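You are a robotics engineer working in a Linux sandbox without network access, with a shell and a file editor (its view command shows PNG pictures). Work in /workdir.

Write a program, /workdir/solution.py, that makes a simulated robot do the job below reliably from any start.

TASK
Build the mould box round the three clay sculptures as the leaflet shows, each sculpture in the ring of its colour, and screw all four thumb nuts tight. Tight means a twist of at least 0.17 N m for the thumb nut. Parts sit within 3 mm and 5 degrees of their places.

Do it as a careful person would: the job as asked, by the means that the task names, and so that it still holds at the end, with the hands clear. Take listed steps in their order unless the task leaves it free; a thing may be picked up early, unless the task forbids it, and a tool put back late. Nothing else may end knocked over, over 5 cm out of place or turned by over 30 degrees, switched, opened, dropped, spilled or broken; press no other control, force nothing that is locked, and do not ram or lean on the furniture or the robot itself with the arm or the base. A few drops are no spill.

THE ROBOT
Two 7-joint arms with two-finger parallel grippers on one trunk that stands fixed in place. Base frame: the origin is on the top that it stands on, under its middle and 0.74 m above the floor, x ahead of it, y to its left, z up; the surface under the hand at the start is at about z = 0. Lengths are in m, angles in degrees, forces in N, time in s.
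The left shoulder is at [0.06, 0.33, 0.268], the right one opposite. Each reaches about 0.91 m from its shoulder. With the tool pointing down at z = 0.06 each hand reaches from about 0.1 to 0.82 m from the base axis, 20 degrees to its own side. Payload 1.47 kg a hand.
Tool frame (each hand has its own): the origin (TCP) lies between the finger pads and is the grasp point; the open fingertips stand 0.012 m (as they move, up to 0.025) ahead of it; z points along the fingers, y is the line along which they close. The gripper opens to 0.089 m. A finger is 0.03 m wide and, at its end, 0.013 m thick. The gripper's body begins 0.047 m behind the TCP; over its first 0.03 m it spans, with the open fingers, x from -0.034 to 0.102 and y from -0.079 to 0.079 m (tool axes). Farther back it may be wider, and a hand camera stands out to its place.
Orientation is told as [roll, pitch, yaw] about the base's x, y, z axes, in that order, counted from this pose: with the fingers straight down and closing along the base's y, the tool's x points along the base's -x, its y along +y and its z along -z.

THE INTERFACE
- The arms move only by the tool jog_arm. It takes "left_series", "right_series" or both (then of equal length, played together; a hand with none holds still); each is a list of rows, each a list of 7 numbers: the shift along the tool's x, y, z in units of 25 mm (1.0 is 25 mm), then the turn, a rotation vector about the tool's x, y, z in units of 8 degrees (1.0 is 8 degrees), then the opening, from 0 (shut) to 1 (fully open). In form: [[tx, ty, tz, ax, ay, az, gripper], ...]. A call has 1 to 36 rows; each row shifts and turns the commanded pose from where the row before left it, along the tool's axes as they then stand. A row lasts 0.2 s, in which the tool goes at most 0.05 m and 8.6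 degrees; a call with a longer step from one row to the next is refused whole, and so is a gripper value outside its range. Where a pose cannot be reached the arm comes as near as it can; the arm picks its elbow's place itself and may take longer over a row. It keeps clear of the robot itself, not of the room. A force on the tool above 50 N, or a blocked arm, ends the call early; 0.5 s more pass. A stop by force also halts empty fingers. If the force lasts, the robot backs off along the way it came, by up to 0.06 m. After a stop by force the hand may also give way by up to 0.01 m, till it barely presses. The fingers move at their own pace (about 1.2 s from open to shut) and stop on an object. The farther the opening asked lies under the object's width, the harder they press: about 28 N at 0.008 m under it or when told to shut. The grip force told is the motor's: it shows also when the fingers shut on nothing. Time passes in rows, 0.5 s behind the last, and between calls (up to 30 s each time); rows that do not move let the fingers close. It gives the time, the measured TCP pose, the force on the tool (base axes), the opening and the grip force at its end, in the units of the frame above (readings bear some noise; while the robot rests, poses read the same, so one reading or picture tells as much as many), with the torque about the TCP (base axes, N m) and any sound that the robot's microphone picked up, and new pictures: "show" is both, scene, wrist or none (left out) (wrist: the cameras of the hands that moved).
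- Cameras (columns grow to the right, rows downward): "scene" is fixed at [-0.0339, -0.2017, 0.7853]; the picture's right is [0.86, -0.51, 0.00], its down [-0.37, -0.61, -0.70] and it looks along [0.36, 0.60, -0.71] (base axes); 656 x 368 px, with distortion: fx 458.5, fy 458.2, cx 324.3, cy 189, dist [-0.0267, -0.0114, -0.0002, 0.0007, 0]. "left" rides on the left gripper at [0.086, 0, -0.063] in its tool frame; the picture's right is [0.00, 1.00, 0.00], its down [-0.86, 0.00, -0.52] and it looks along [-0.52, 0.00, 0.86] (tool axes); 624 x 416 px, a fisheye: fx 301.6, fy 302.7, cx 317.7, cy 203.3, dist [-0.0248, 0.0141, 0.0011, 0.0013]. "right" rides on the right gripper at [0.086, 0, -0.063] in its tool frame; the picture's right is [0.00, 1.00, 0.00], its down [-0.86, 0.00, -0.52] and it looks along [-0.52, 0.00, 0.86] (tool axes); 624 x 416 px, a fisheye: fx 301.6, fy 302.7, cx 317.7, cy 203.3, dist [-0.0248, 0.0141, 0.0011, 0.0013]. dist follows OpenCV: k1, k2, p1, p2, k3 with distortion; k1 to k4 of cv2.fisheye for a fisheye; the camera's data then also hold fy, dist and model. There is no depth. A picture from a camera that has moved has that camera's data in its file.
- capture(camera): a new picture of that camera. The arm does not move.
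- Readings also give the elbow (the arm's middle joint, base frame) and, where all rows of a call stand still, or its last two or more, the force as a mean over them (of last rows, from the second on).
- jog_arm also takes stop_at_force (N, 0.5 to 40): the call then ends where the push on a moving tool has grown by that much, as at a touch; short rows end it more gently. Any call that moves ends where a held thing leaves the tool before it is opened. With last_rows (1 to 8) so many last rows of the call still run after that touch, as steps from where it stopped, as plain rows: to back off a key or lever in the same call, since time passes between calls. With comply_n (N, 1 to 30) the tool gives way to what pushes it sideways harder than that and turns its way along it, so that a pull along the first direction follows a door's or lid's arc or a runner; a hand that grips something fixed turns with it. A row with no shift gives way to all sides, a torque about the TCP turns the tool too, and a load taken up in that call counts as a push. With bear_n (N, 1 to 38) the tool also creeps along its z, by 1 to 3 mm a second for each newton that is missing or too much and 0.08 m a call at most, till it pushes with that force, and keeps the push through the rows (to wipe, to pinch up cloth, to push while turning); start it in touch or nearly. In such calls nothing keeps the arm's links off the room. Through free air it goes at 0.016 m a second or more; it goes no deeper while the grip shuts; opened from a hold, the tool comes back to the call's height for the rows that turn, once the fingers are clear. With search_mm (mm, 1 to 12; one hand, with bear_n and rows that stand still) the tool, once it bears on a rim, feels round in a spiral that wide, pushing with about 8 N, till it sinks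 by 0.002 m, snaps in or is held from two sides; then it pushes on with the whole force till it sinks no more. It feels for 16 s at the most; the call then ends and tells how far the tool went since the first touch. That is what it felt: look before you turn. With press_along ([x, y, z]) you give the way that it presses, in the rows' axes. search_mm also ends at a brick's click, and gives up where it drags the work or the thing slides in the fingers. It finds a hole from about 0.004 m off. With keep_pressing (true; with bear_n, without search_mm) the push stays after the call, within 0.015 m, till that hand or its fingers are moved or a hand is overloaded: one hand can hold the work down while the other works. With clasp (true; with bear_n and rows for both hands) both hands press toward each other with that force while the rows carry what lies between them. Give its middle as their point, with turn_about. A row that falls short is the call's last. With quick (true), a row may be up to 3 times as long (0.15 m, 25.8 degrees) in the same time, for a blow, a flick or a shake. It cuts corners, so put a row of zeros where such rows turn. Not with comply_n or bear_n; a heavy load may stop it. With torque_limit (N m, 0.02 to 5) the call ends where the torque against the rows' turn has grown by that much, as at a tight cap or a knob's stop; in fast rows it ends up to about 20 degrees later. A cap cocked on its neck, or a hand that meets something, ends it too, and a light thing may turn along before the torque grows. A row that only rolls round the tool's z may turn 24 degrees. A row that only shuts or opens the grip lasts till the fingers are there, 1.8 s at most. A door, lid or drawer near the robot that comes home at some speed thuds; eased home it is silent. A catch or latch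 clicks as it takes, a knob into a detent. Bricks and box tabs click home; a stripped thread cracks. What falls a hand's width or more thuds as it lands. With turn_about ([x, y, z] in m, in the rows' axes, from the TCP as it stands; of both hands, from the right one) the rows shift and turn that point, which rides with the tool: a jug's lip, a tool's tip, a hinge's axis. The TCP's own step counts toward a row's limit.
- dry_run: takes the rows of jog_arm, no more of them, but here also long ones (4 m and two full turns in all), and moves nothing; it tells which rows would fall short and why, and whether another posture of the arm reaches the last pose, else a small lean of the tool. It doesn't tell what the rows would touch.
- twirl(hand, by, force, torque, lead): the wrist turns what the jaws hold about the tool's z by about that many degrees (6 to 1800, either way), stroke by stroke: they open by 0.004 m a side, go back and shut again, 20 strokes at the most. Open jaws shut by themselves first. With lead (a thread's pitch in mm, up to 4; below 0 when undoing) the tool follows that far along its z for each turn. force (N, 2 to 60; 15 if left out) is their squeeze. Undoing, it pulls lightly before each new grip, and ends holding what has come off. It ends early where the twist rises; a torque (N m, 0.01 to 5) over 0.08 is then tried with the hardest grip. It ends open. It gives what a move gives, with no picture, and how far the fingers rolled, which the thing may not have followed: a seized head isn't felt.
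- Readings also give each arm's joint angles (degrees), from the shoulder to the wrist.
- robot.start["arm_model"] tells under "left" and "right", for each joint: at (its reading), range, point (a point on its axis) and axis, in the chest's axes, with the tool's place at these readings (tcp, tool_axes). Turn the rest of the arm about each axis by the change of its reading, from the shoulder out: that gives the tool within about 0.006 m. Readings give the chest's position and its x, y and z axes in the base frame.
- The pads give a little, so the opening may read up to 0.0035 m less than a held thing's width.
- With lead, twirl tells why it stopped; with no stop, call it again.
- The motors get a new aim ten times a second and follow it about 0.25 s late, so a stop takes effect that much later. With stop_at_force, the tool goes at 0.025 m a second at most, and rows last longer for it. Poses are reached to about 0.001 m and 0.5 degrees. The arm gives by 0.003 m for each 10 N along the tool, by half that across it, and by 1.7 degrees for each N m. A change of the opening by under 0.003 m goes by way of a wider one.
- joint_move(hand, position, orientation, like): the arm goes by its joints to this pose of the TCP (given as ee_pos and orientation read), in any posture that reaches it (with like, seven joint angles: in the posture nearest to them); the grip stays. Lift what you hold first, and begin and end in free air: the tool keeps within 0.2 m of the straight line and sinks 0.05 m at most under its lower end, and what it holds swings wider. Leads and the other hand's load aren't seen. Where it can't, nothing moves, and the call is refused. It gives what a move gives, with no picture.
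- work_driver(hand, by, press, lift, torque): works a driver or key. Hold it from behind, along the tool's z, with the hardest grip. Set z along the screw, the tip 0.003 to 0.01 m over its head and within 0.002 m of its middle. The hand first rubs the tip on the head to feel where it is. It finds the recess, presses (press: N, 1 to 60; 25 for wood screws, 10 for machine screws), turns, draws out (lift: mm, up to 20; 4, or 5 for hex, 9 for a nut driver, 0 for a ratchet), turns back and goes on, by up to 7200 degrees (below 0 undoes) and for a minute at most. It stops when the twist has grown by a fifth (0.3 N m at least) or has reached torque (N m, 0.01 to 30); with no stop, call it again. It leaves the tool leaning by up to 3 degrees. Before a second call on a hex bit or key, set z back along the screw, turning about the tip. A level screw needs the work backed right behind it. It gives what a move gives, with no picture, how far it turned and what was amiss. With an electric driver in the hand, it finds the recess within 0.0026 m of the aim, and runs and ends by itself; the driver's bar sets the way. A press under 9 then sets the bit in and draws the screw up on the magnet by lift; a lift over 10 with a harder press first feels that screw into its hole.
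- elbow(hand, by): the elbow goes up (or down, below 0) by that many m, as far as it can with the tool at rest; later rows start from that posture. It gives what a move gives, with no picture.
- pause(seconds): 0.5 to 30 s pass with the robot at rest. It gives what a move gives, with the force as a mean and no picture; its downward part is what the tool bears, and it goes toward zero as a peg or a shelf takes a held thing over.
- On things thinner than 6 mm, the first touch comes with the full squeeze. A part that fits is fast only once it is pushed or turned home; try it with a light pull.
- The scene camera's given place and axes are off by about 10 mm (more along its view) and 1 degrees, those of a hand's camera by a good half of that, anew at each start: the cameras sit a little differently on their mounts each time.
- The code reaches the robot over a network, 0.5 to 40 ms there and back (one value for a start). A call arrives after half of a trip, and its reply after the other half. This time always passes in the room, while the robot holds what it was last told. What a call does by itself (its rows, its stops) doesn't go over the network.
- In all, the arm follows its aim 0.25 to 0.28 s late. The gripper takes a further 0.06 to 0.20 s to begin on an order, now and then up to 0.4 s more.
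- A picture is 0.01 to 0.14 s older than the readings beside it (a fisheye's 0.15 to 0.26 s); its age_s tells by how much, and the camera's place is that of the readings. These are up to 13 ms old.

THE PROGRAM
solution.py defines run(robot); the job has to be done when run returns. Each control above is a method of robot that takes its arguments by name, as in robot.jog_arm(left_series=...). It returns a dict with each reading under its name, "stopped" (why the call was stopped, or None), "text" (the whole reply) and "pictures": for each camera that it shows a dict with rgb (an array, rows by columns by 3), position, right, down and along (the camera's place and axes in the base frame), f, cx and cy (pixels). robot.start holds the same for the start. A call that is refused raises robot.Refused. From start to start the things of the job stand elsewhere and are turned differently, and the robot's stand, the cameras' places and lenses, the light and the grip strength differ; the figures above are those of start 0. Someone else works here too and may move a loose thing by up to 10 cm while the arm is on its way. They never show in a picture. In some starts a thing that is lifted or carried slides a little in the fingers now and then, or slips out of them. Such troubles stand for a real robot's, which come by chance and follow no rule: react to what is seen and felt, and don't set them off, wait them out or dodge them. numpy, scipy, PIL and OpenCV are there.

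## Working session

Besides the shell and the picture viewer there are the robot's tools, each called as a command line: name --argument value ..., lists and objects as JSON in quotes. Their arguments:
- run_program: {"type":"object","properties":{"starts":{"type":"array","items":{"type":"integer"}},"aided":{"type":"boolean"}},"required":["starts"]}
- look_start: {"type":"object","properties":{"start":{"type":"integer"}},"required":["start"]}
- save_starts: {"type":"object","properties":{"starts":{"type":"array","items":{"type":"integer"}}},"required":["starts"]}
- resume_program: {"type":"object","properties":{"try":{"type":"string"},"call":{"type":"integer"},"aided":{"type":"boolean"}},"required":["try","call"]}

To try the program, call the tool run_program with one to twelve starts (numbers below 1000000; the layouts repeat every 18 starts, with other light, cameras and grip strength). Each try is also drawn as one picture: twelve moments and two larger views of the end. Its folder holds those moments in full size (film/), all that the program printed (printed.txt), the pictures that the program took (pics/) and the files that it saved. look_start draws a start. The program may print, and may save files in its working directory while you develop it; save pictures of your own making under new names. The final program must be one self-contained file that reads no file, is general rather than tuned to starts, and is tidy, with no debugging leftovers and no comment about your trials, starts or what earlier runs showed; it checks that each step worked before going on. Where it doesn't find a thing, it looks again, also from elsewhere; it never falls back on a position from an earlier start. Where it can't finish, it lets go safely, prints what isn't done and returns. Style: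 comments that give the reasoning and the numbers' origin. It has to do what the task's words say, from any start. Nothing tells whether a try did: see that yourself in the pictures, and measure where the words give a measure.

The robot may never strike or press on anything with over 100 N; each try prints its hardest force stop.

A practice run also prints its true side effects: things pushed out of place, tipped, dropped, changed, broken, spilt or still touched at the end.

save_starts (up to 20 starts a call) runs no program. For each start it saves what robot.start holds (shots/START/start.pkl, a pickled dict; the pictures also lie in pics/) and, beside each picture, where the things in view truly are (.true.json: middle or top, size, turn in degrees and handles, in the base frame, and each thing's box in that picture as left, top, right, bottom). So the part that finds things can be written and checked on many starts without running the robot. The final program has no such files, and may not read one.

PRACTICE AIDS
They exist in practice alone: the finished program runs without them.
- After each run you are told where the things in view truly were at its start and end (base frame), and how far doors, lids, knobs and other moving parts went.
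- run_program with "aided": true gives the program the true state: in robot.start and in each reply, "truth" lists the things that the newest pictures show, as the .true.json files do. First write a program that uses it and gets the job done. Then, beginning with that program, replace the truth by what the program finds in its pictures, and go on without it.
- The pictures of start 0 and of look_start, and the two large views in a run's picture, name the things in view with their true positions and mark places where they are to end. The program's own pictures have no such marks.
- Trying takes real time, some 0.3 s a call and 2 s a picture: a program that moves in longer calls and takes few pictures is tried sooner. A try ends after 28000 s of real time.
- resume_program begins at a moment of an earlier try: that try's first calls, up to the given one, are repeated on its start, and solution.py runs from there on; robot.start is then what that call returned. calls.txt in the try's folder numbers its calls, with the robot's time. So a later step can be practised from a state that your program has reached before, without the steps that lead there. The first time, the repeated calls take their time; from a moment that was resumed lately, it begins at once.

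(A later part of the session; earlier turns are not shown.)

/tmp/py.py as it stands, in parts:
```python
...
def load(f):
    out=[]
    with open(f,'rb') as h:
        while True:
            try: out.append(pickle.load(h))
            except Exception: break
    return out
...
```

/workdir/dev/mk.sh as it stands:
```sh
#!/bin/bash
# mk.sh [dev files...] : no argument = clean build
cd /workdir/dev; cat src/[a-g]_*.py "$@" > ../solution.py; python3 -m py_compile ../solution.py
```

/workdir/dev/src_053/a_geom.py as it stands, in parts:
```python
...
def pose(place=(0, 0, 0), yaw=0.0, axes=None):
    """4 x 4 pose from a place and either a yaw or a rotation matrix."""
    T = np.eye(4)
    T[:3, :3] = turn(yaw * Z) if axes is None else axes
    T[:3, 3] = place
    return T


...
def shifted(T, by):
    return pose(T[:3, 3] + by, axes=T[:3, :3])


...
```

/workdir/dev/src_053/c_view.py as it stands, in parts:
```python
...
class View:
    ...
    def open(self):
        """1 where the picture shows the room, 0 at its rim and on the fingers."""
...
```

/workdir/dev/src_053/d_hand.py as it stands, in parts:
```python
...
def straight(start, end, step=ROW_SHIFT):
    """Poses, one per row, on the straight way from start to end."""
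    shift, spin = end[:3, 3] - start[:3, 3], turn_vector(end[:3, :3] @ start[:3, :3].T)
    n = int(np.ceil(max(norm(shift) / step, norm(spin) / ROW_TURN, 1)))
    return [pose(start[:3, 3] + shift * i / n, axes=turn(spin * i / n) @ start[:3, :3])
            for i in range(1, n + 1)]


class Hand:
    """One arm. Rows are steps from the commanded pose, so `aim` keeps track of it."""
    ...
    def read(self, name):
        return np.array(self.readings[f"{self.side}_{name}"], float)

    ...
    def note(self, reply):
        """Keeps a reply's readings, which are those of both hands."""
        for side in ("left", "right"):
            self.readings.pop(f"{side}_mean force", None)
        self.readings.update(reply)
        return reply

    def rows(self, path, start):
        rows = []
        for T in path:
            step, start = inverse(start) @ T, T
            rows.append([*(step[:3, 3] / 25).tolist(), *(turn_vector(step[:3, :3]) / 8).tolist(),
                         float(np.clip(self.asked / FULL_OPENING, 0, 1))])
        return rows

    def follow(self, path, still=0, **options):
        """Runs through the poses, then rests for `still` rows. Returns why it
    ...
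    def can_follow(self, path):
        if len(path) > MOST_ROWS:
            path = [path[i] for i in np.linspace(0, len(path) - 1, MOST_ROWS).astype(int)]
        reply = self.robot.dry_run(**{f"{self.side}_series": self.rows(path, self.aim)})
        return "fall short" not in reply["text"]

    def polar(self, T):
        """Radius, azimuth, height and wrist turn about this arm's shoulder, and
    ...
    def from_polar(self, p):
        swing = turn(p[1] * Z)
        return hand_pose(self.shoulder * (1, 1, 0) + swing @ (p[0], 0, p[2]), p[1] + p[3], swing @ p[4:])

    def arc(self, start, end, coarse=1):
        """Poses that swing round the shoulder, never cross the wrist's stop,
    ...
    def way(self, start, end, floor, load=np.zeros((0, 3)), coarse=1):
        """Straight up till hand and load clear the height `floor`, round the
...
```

View /workdir/v/f1.png

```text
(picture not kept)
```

View /workdir/v/f2.png

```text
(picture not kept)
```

View /workdir/v/a.png

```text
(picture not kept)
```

View /workdir/runs/053_start152/film.png

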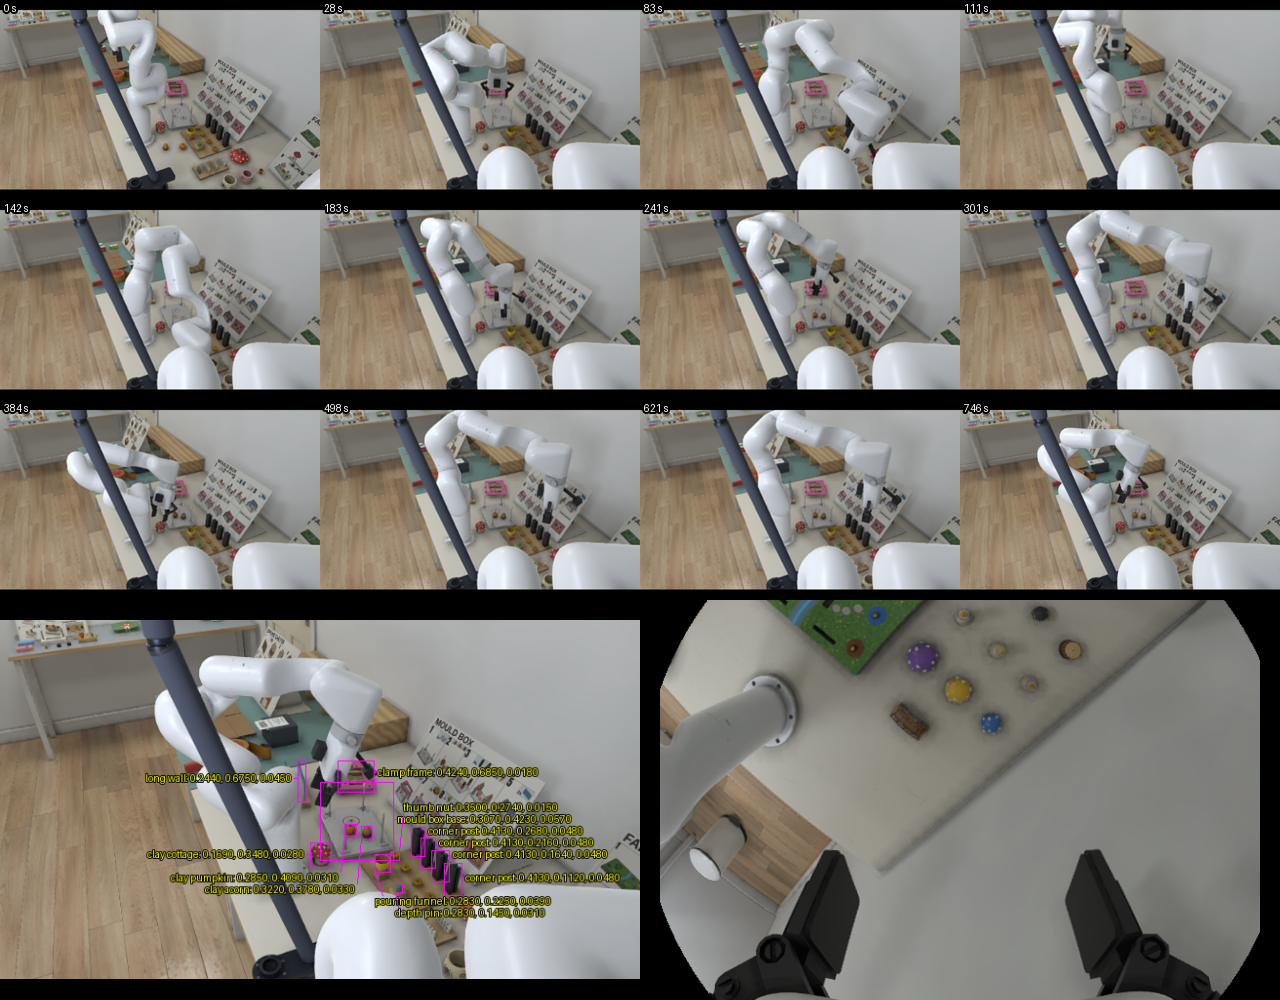

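```bash
cd /workdir/runs; awk '/PLAN cottage/{f=1} f' 045_start116/log.txt | cut -c1-200 | head -50; echo; awk '/PLAN cottage/{f=1} f' 043_start116/log.txt | cut -c1-220 | head -60
```

```text
PLAN cottage cost 39.4 REST tilt 0 51 67 [ 114.    9.   42. -185.    2.   22.    0.] [ 143.   67.   42. -187.    3.   22.    0.]
  #168 300s jog_a L6 p[173.5 348.1 131.8] o[  -0.1  -22.4 -175.5] F[0.8 0.2 0.2] T0.0 w66.6 J [-5, -52, -2, 171, -2, 83, -1]  
  #169 300s elbow hand=left by=0.3 p[173.4 348.  131.8] o[  -0.1  -22.4 -175.5] F[ 0.1 -0.3 -0.4] T0.03 w66.6 J [-5, -52, -2, 171, -2, 83, -1]  {'left hand out of reach, approached as far as the arm c
  #170 capture
refit True 0.64/132 cottage [168.6 347.5  27.5] yaw 4.5 tilt 0.0 | err [-0.4 -0.5 -0.5] yaw -93.0 tilt 0
  #171 302s elbow hand=left by=-0.06 p[173.9 348.6 132.7] o[   0.1  -22.5 -175.4] F[-0.1 -0.8  0.2] T-0.02 w66.6 J [32, -63, -40, 169, -26, 92, 28]  
  #172 306s jog_a L11 stop_a=7.0 p[172.5 348.1  51.8] o[   0.   -22.5 -175.4] F[-0.4  0.9  0.5] T0.02 w66.6 J [32, -49, -54, 177, -39, 71, 27]  
     miss [0.3 0.3 1.1] [-0.   0.   0.1]
  #173 308s jog_a L5 stop_a=7.0 p[171.5 348.2  40.4] o[   0.   -22.5 -175.4] F[-0.6  0.1  0.3] T0.0 w66.6 J [32, -46, -56, 177, -41, 67, 26]  
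     miss [-0.7  0.4 -1.3] [-0.   0.   0.1]
  #174 310s jog_a L1 p[170.6 348.9  40.8] o[   0.   -22.5 -175.4] F[ 0.  -0.1  0.2] T0.01 w51.9 J [32, -46, -56, 177, -41, 67, 26]  
  #175 312s jog_a L2 stop_a=14.0 p[170.9 347.1  60.8] o[   0.   -22.5 -175.4] F[ 0.4 -0.5 -0.2] T-0.02 w51.9 J [31, -52, -51, 177, -37, 74, 26]  
     miss [-1.3 -0.7 -0.9] [-0.   0.   0.1]
  #177 317s jog_a L24 p[ 54.5 497.8 188.3] o[  -0.2  -22.2 -119.8] F[ 0.2 -0.5 -1.1] T-0.01 w51.9 J [-14, -72, -50, 154, -37, 110, 28]  
  #178 318s elbow hand=left by=0.3 p[ 54.7 498.2 188.7] o[  -0.2  -22.4 -119.9] F[-0.2 -0.3 -0.5] T-0.02 w51.9 J [-62, -45, -16, 157, -16, 89, -8]  {'left hand out of reach, approached as far as the a
  #179 capture
  #181 321s jog_a L8 p[113.1 460.5 190.4] o[   0.   -22.5 -120. ] F[ 0.2  0.9 -0.6] T-0.03 w51.9 J [-55, -48, -9, 160, -6, 91, 2]  
  #182 322s elbow hand=left by=0.3 p[113.1 461.  190.5] o[   0.   -22.5 -119.9] F[0.6 0.4 0.1] T0.0 w51.9 J [-55, -48, -9, 160, -6, 91, 2]  {'left hand out of reach, approached as far as the arm can':
  #183 capture
held ['0.69/162', '0.62/161', '0.66/161', '0.65/161', '0.63/161'] moved [-0.3  0.  -0.1] [-0.  0. -0.] cottage [111.9 459.  177.4] yaw 60.1 tilt 0.0 | err [-0.1 -0.  -0.6] yaw -38.0 tilt 0
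  #184 328s jog_a L16 stop_a=7.0 p[114.5 460.8  50.8] o[   0.   -22.5 -119.9] F[0.3 0.4 0.6] T0.0 w51.9 J [-54, -28, -13, 174, -9, 56, 2]  
     miss [-0.7 -0.2 -1.8] [ 0.  -0.   0.1]
  #185 330s jog_a L3 stop_a=7.0 p[116.1 461.2  50.3] o[   0.   -22.4 -120. ] F[ 0.3  0.1 -0.2] T0.0 w51.9 J [-54, -27, -13, 174, -9, 56, 2]  
     miss [0.9 0.2 0.7] [ 0.1 -0.1  0. ]
  #186 331s jog_a L3 stop_a=7.0 p[114.3 460.8  46.3] o[   0.   -22.5 -120. ] F[ 0.2  0.2 -1.2] T-0.01 w51.9 J [-54, -26, -13, 174, -9, 54, 2]  
     miss [-0.9 -0.2 -0.3] [ 0. -0.  0.]
  #187 332s jog_a L3 stop_a=7.0 p[115.5 461.7  43.4] o[   0.   -22.5 -119.9] F[-0.6  0.6 -0.9] T-0.01 w51.9 J [-54, -25, -13, 174, -9, 53, 2]  
     miss [ 0.3  0.7 -0.2] [ 0.  -0.   0.1]
  #188 333s jog_a L8 stop_a=4 p[115.9 460.8  40.6] o[   0.   -22.5 -120. ] F[-0.3  0.5  0.4] T-0.02 w51.9 J [-54, -24, -13, 174, -9, 52, 2] STOP row 5 : force 
INSERTED cottage True [ 0.7 -0.2  0. ]
  #189 334s jog_a L1 p[115.9 460.9  40.5] o[   0.   -22.5 -120. ] F[0.1 0.1 0.1] T0.03 w66.6 J [-54, -24, -13, 174, -9, 52, 2]  
  #190 336s jog_a L5 p[116.6 460.2 156. ] o[   0.   -22.2 -120. ] F[ 0.5 -0.8  0.3] T0.0 w66.6 J [-54, -46, -10, 164, -7, 84, 3]  
  #192 338s jog_a L7 p[292.  652.7 275.8] o[   0.1    0.  -125. ] F[ 0.3 -0.8 -0.1] T-0.01 w88.4 J [-45, -16, -8, 125, -2, 70, 3]  
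  #193 339s elbow hand=left by=0.3 p[291.6 652.1 275.7] o[   0.1    0.1 -125. ] F[ 0.5 -0.2  0.1] T-0.01 w88.4 J [-45, -16, -8, 125, -2, 70, 3]  {'left hand out of reach, approached as far as the arm 
  #194 capture
  #196 342s jog_a L12 p[455.8 363.7 279.6] o[  -0.1    0.  -175.1] F[ 0.1 -0.4  0.2] T0.01 w88.4 J [-23, -16, 16, 124, 5, 71, -4]  
  #197 capture
  #199 345s jog_a L12 p[341.   50.7 277.4] o[  0.   -0.2 135.1] F[-0.3 -0.2  0.2] T0.02 w88.4 J [1, -20, 38, 124, 13, 72, -12]  
  #200 capture
refit True 0.92/701 base [306.4 422.6  57. ] yaw -98.3 tilt 0.0 | err [-0.6 -0.4  0. ] yaw -98.0 tilt 0
refit True 0.78/1303 tray [348.1 190.2  15. ] yaw -90.0 tilt 0.0
refit True 0.73/504 rack [182.9 688.3  10. ] yaw -102.6 tilt 0.0
refit True 0.74/821 trestle [423.6 685.4   7. ] yaw -109.8 tilt 0.0
confirm False 0.00/97 off [0. 0. 0.] cottage [313.9 459.9  41.5] yaw -98.3 tilt 0.0 | err [198.9   0.9  13.5] yaw -38.0 tilt 0
HUNT True ['0.33/144', '0.48/181', '0.23/182', '0.27/182'] cottage [114.9 459.1  27.5] yaw 0.0 tilt 0.0 | err [-0.1  0.1 -0.5] yaw -38.0 tilt 0
  #202 353s jog_a L19 p[ 94.6 470.8 157. ] o[  0.1   0.  152. ] F[-0.4 -0.3 -0.1] T0.01 w88.4 J [-50, -85, -24, 176, -24, 89, -80]  
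  #203 capture
  #204 dry left hand would fall short: row 3 (row 3: the arm would meet the robot's body; short by 0.032 m and 9.0 degrees; no clear posture reaches the last pose from here; it does with the tool turn
  #205 dry left hand would fall short: row 5 (row 5: the arm would meet the robot's body; short by 0.013 m and 5.0 degrees; no clear posture reaches the last pose from here; it does with the tool turn
  #207 360s jog_a L33 p[131.5 470.3 155.6] o[-0.2  0.  32.1] F[ 0.1 -0.4  0. ] T-0.02 w88.4 J [-90, -80, 25, 175, 25, 85, 124]  

PLAN cottage cost 41.0 REST tilt 0 51 67 [ 114.   10.   42. -159.   -8.   21.    0.] [ 135.   66.   42. -186.    2.   22.    0.]
  #141 247s jog_a L9 p[170.4 350.2 133.7] o[  -0.2  -22.5 -148.8] F[-0.6  0.4  1. ] T-0.01 w66.8 J [-13, -54, -7, 172, 0, 84, 15]  
  #142 248s elbow hand=left by=0.3 p[170.5 350.3 133.8] o[  -0.2  -22.5 -148.9] F[0.3 0.  0.1] T-0.01 w66.8 J [-13, -54, -7, 172, 0, 84, 15]  {'left hand out of reach, approached as far as the arm can': 'row 1'}
  #143 capture
refit True 0.70/131 cottage [168.8 347.2  27.5] yaw 1.1 tilt 0.0 | err [-0.2 -0.8 -0.5] yaw -93.0 tilt 0
  #144 253s jog_a L11 stop_a=7.0 p[171.9 348.6  52.5] o[  -0.2  -22.4 -148.9] F[ 0.2 -1.1 -0.1] T0.04 w66.8 J [-12, -38, -8, 180, 0, 60, 13] STOP row 11 : force 
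SETBACK the fingers touched something above the cottage
  #145 253s jog_a L1 p[172.  348.6  52.6] o[  -0.2  -22.5 -148.9] F[-0.1  0.2  0.1] T0.0 w66.8 J [-12, -38, -8, 180, 0, 60, 13]  
  #146 255s jog_a L4 p[172.4 345.9 155.3] o[  -0.2  -22.1 -148.8] F[ 1.   0.2 -0.2] T0.03 w66.8 J [-12, -56, -6, 169, 1, 88, 16]  
  #148 258s jog_a L8 p[295.1 614.1 264.6] o[   0.8   -2.4 -127.4] F[-0.6  0.  -0.5] T-0.01 w89.0 J [-25, -21, -23, 129, -7, 72, 9]  
  #149 259s elbow hand=left by=0.3 p[295.1 614.  264.6] o[   0.8   -2.4 -127.4] F[-0.3 -0.1 -0.9] T-0.02 w89.0 J [-25, -21, -23, 129, -7, 72, 9]  {'left hand out of reach, approached as far as the arm can': 'row 1'}
  #150 261s jog_a L5 p[287.9 653.5 278.2] o[  -0.1    0.  -124.9] F[0.  0.3 0.2] T0.01 w89.0 J [-26, -18, -25, 125, -8, 71, 7]  
  #151 capture
  #153 264s jog_a L12 p[454.7 362.8 272.7] o[   0.2   -0.3 -175.1] F[ 0.2 -0.5  0. ] T0.02 w89.0 J [-2, -15, -2, 125, 0, 70, 1]  
  #154 capture
  #156 267s jog_a L12 p[340.7  50.2 273.9] o[  0.1   0.  135.2] F[-0.  -0.2 -0.1] T0.04 w89.0 J [22, -17, 21, 125, 6, 70, -5]  
  #157 capture
refit True 0.92/704 base [306.3 422.7  57. ] yaw -98.3 tilt 0.0 | err [-0.7 -0.3  0. ] yaw -98.0 tilt 0
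refit True 0.77/1326 tray [348.  190.4  15. ] yaw -90.1 tilt 0.0
refit True 0.72/506 rack [182.8 688.5  10. ] yaw -102.6 tilt 0.0
refit True 0.71/819 trestle [423.5 685.7   7. ] yaw -109.8 tilt 0.0
refit True 0.82/165 cottage [169.7 347.7  27.5] yaw 1.1 tilt 0.0 | err [ 0.7 -0.3 -0.5] yaw -93.0 tilt 0
confirm False 0.00/97 off [0. 0. 0.] cottage [313.8 460.   41.5] yaw -98.3 tilt 0.0 | err [144.8 112.   13.5] yaw -93.0 tilt 0
HUNT True ['0.34/162', '0.41/158', '0.26/192', '0.24/192'] cottage [169.9 347.7  27.5] yaw 0.0 tilt 0.0 | err [ 0.9 -0.3 -0.5] yaw -93.0 tilt 0
  #158 dry left hand would fall short: row 3 (row 3: the arm would meet the robot's body; short by 0.039 m and 4.0 degrees; no clear posture reaches the last pose from here)
  #159 dry left hand would fall short: row 3 (row 3: the arm would meet the robot's body; short by 0.039 m and 3.0 degrees; no clear posture reaches the last pose from here; it does with the tool turned by [-19.0, 23.0, 
  #160 dry left hand would fall short: row 4 (row 4: the arm would meet the robot's body; short by 0.037 m and 9.0 degrees; no clear posture reaches the last pose from here)
  #161 dry left hand would fall short: row 6 (row 6: the arm would meet the robot's body; short by 0.02 m and 7.0 degrees; no clear posture reaches the last pose from here; it does with the tool turned by [-13.0, 7.0, 0.
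refit True 0.92/704 base [306.3 422.7  57. ] yaw -98.3 tilt 0.0 | err [-0.7 -0.3  0. ] yaw -98.0 tilt 0
refit True 0.77/1326 tray [348.  190.4  15. ] yaw -90.1 tilt 0.0
refit True 0.72/506 rack [182.8 688.5  10. ] yaw -102.6 tilt 0.0
refit True 0.72/819 trestle [423.5 685.7   7. ] yaw -109.8 tilt 0.0
refit True 0.79/164 cottage [169.7 347.7  27.5] yaw -0.0 tilt 0.0 | err [ 0.7 -0.3 -0.5] yaw -93.0 tilt 0
confirm False 0.00/97 off [0. 0. 0.] cottage [313.8 460.   41.5] yaw -98.3 tilt 0.0 | err [144.8 112.   13.5] yaw -93.0 tilt 0
HUNT True ['0.34/162', '0.41/158', '0.26/192', '0.24/192'] cottage [169.9 347.7  27.5] yaw 0.0 tilt 0.0 | err [ 0.9 -0.3 -0.5] yaw -93.0 tilt 0
PLAN cottage cost 33.3 REST tilt 0 51 67 [ 115.    8.   42. -203.    9.   21.    0.] [ 137.  -72.   42. -183.    1.   22.    0.]
  #163 280s jog_a L9 p[214.2 342.2 167.6] o[ -0.4 -21.1 163.2] F[-0.4 -0.1 -0.6] T0.0 w66.7 J [4, -46, 0, 162, -5, 84, -12]  
  #164 281s elbow hand=left by=0.3 p[214.8 341.8 167.9] o[ -0.5 -21.2 163.1] F[-0.3  0.1  0.6] T-0.01 w66.7 J [4, -45, 0, 162, -5, 84, -12]  {'left hand out of reach, approached as far as the arm can': 'row 1'}
  #165 282s jog_a L2 p[172.5 346.4 133.7] o[  0.3 -22.5 165. ] F[-0.2 -0.3 -0.2] T0.0 w66.7 J [2, -54, -1, 172, -5, 84, -11]  
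  #166 282s elbow hand=left by=0.3 p[172.8 346.3 133.9] o[  0.2 -22.4 164.9] F[0.3 0.5 0.4] T0.03 w66.7 J [3, -54, -1, 172, -5, 84, -11]  {'left hand out of reach, approached as far as the arm can': 'row 1'}
  #167 capture
refit True 0.79/131 cottage [169.  347.8  27.5] yaw -0.0 tilt 0.0 | err [-0.  -0.2 -0.5] yaw -93.0 tilt 0
  #168 284s jog_a L11 stop_a=7.0 p[171.8 347.1 103.8] o[  0.3 -22.5 164.9] F[ 0.2 -0.3  0.2] T0.02 w66.7 J [2, -50, -1, 176, -6, 77, -11]  {'left hand out of reach, approached as far as the arm can': "row 5 (row 5: the a
SETBACK out of reach
  #169 285s jog_a L1 p[171.9 347.1 104. ] o[  0.2 -22.4 164.9] F[0.2 0.2 0.3] T0.01 w66.7 J [2, -50, -1, 176, -6, 77, -11]  
  #170 286s jog_a L3 p[171.7 344.7 157.1] o[  0.2 -22.2 164.9] F[-0.1  0.3  1.2] T0.03 w66.7 J [3, -56, 0, 169, -5, 89, -11]  
  #172 289s jog_a L9 p[294.5 613.8 265.3] o[  -0.8   -2.  -131.9] F[-0.4  0.3  0.5] T-0.01 w88.7 J [-24, -21, -22, 130, -9, 72, 6]  
  #173 290s elbow hand=left by=0.3 p[294.3 613.1 265.3] o[  -0.9   -1.9 -132.1] F[-0.5 -1.  -0.1] T-0.01 w88.7 J [-24, -21, -22, 130, -9, 72, 6]  {'left hand out of reach, approached as far as the arm can': 'row 1'}
  #174 291s jog_a L5 p[288.4 654.6 277.5] o[   0.1   -0.1 -125. ] F[0.  0.4 0.4] T0.0 w88.7 J [-26, -17, -25, 125, -8, 71, 7]  
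  #175 capture
  #177 294s jog_a L12 p[453.8 364.3 275.8] o[  -0.4   -0.1 -174.9] F[-0.1 -0.3  0. ] T0.02 w88.7 J [-2, -16, -2, 125, -1, 70, 1]  
  #178 capture
  #180 297s jog_a L12 p[339.7  48.6 276. ] o[ -0.1   0.  135. ] F[-0.2 -0.3  0.2] T-0.03 w88.7 J [22, -17, 21, 125, 6, 71, -5]  
  #181 capture
refit True 0.93/704 base [306.4 422.6  57. ] yaw -98.3 tilt 0.0 | err [-0.6 -0.4  0. ] yaw -98.0 tilt 0
refit True 0.76/1300 tray [348.1 190.2  15. ] yaw -90.0 tilt 0.0
refit True 0.71/503 rack [182.8 688.4  10. ] yaw -102.6 tilt 0.0
refit True 0.73/819 trestle [423.6 685.5   7. ] yaw -109.8 tilt 0.0
refit True 0.80/164 cottage [169.8 347.6  27.5] yaw -0.0 tilt 0.0 | err [ 0.8 -0.4 -0.5] yaw -93.0 tilt 0
confirm False 0.00/97 off [0. 0. 0.] cottage [313.9 459.9  41.5] yaw -98.3 tilt 0.0 | err [144.9 111.9  13.5] yaw -93.0 tilt 0
```

```bash
cd /workdir/dev; python3 - <<'E'
import pickle
rd=pickle.load(open('/workdir/shots/8/start.pkl','rb'))
RD={k:(rd[k].tolist() if hasattr(rd[k],'tolist') else rd[k]) for k in ('arm_model','chest position')}
open('/tmp/probe.py','w').write(f'\n_RD={RD!r}\n'+'''
def run(robot):
    h = Hand(robot, "left", {**_RD, **robot.start}); top = h.pose; low = shifted(top, (46 - top[2, 3]) * Z)
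    J = lambda: h.read("joint angles").round().astype(int).tolist()
    print("start", h.polar(top).round().tolist(), J(), h.read("elbow").tolist())
    def probe(tag):
        ok = h.can_follow(straight(h.aim, low, 10)); j0 = J(); e0 = h.read("elbow").round(2).tolist()
        r = h.note(robot.jog_arm(left_series=h.rows(straight(h.aim, low, 10), h.aim), stop_at_force=7)); h.aim = h.pose
        why = [str(v)[:150] for k, v in r.items() if "out of reach" in k] + [(r["stopped"] or "")[:50]]
        print(tag, j0, e0, "dry", ok, "-> z", round(h.pose[2, 3]), J(), why)
        h.follow(straight(h.aim, top))
    for by in (-0.06, -0.04, -0.04):
        h.note(robot.elbow(hand="left", by=by)); probe(by)
    h.note(robot.elbow(hand="left", by=0.3)); h.note(robot.elbow(hand="left", by=-0.03)); probe("up,-0.03")
    h.note(robot.elbow(hand="left", by=0.3))
    for d in (-40, 40):
        p = h.polar(top); p[0] += 60; p[1] += d; p[2] += 60
        h.follow(straight(h.aim, shifted(top, 60 * Z)) + h.arc(shifted(top, 60 * Z), h.from_polar(p)))
        h.follow(h.way(h.aim, top, 130)); j = J()
        h.note(robot.elbow(hand="left", by=-0.06)); probe((d, j)); h.note(robot.elbow(hand="left", by=0.3))
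''')
E
./mk.sh /tmp/probe.py
```

```text
(no output)
```

resume_program --try "053_start152" --call 170 --aided true

```text
start 152: the program ran to its end; ended at 331 s after 32 calls; force stops 0; side effects: none; picture: runs/054_start152/film.png
truly, at the start (base frame, m): mould box base middle [0.307, 0.423, 0.057], turned -98.0 degrees; clay cottage middle [0.169, 0.348, 0.028], turned -93.0 degrees; clay pumpkin middle [0.217, 0.186, 0.017], turned -54.0 degrees; clay acorn middle [0.139, 0.214, 0.019], turned -84.0 degrees; corner post middle [0.413, 0.268, 0.048], turned -90.0 degrees; corner post middle [0.413, 0.216, 0.048], turned -90.0 degrees; corner post middle [0.413, 0.164, 0.048], turned -90.0 degrees; corner post middle [0.413, 0.112, 0.048], turned -90.0 degrees; short wall middle [0.121, 0.702, 0.045], turned -103.0 degrees; short wall middle [0.162, 0.693, 0.045], turned -103.0 degrees; long wall middle [0.203, 0.684, 0.045], turned -103.0 degrees; long wall middle [0.244, 0.675, 0.045], turned -103.0 degrees; clamp frame middle [0.424, 0.685, 0.018], turned -110.0 degrees; pouring funnel middle [0.283, 0.225, 0.039], turned -90.0 degrees; depth pin middle [0.283, 0.145, 0.031], turned -90.0 degrees; thumb nut middle [0.35, 0.274, 0.015], turned -90.0 degrees
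truly, at the end (base frame, m): mould box base middle [0.307, 0.423, 0.057], turned -98.0 degrees; clay cottage middle [0.169, 0.348, 0.028], turned -93.0 degrees; clay pumpkin middle [0.284, 0.41, 0.031], turned 42.0 degrees; clay acorn middle [0.322, 0.378, 0.033], turned -130.0 degrees; corner post middle [0.413, 0.268, 0.048], turned -90.0 degrees; corner post middle [0.413, 0.216, 0.048], turned -90.0 degrees; corner post middle [0.413, 0.164, 0.048], turned -90.0 degrees; corner post middle [0.413, 0.112, 0.048], turned -90.0 degrees; short wall middle [0.121, 0.702, 0.045], turned -103.0 degrees; short wall middle [0.162, 0.693, 0.045], turned -103.0 degrees; long wall middle [0.203, 0.684, 0.045], turned -103.0 degrees; long wall middle [0.244, 0.675, 0.045], turned -103.0 degrees; clamp frame middle [0.424, 0.685, 0.018], turned -110.0 degrees; pouring funnel middle [0.283, 0.225, 0.039], turned -90.0 degrees; depth pin middle [0.283, 0.145, 0.031], turned -90.0 degrees; thumb nut middle [0.35, 0.274, 0.015], turned -90.0 degrees
start [115.0, 8.0, 131.0, -202.0, 9.0, 21.0, 0.0] [8, -53, -6, 172, -9, 83, -6] [-0.1392, 0.3671, 0.4834]
-0.06 [42, -65, -40, 170, -30, 94, 20] [-0.1, 0.52, 0.43] dry False -> z 80 [71, -115, -75, 168, -60, 133, 56] ["row 6 (row 6: the arm would meet the robot's body; short by 0.005 m and 0.0 degrees)", '']
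-0.04 [77, -106, -61, 164, -45, 128, 58] [0.04, 0.62, 0.21] dry True -> z 49 [62, -98, -82, 172, -68, 116, 45] ['stopped in row 9 (left hand): the force on the too']
-0.04 [75, -103, -61, 164, -46, 125, 55] [0.03, 0.62, 0.23] dry True -> z 52 [63, -97, -80, 172, -66, 115, 45] ['stopped in row 9 (left hand): the force on the too']
up,-0.03 [31, -58, -30, 170, -24, 89, 11] [-0.12, 0.47, 0.46] dry True -> z 50 [31, -43, -40, 178, -34, 66, 12] ['stopped in row 9 (left hand): the force on the too']
(-40, [11, -54, -8, 172, -10, 84, -4]) [43, -65, -40, 170, -30, 95, 20] [-0.1, 0.52, 0.43] dry True -> z 66 [41, -55, -51, 176, -41, 79, 20] ["row 8 (row 8: the arm would meet the robot's body; short by 0.007 m and 0.0 degrees)", '']
(40, [15, -54, -13, 172, -13, 84, -2]) [42, -66, -41, 170, -31, 94, 20] [-0.1, 0.52, 0.43] dry True -> z 50 [42, -51, -56, 177, -45, 74, 21] ['stopped in row 9 (left hand): the force on the too']
```

```bash
cd /workdir; cp dev/sol_053.py solution.py; cmp solution.py runs/053_start118/solution.py && echo restored
```

```text
restored
```

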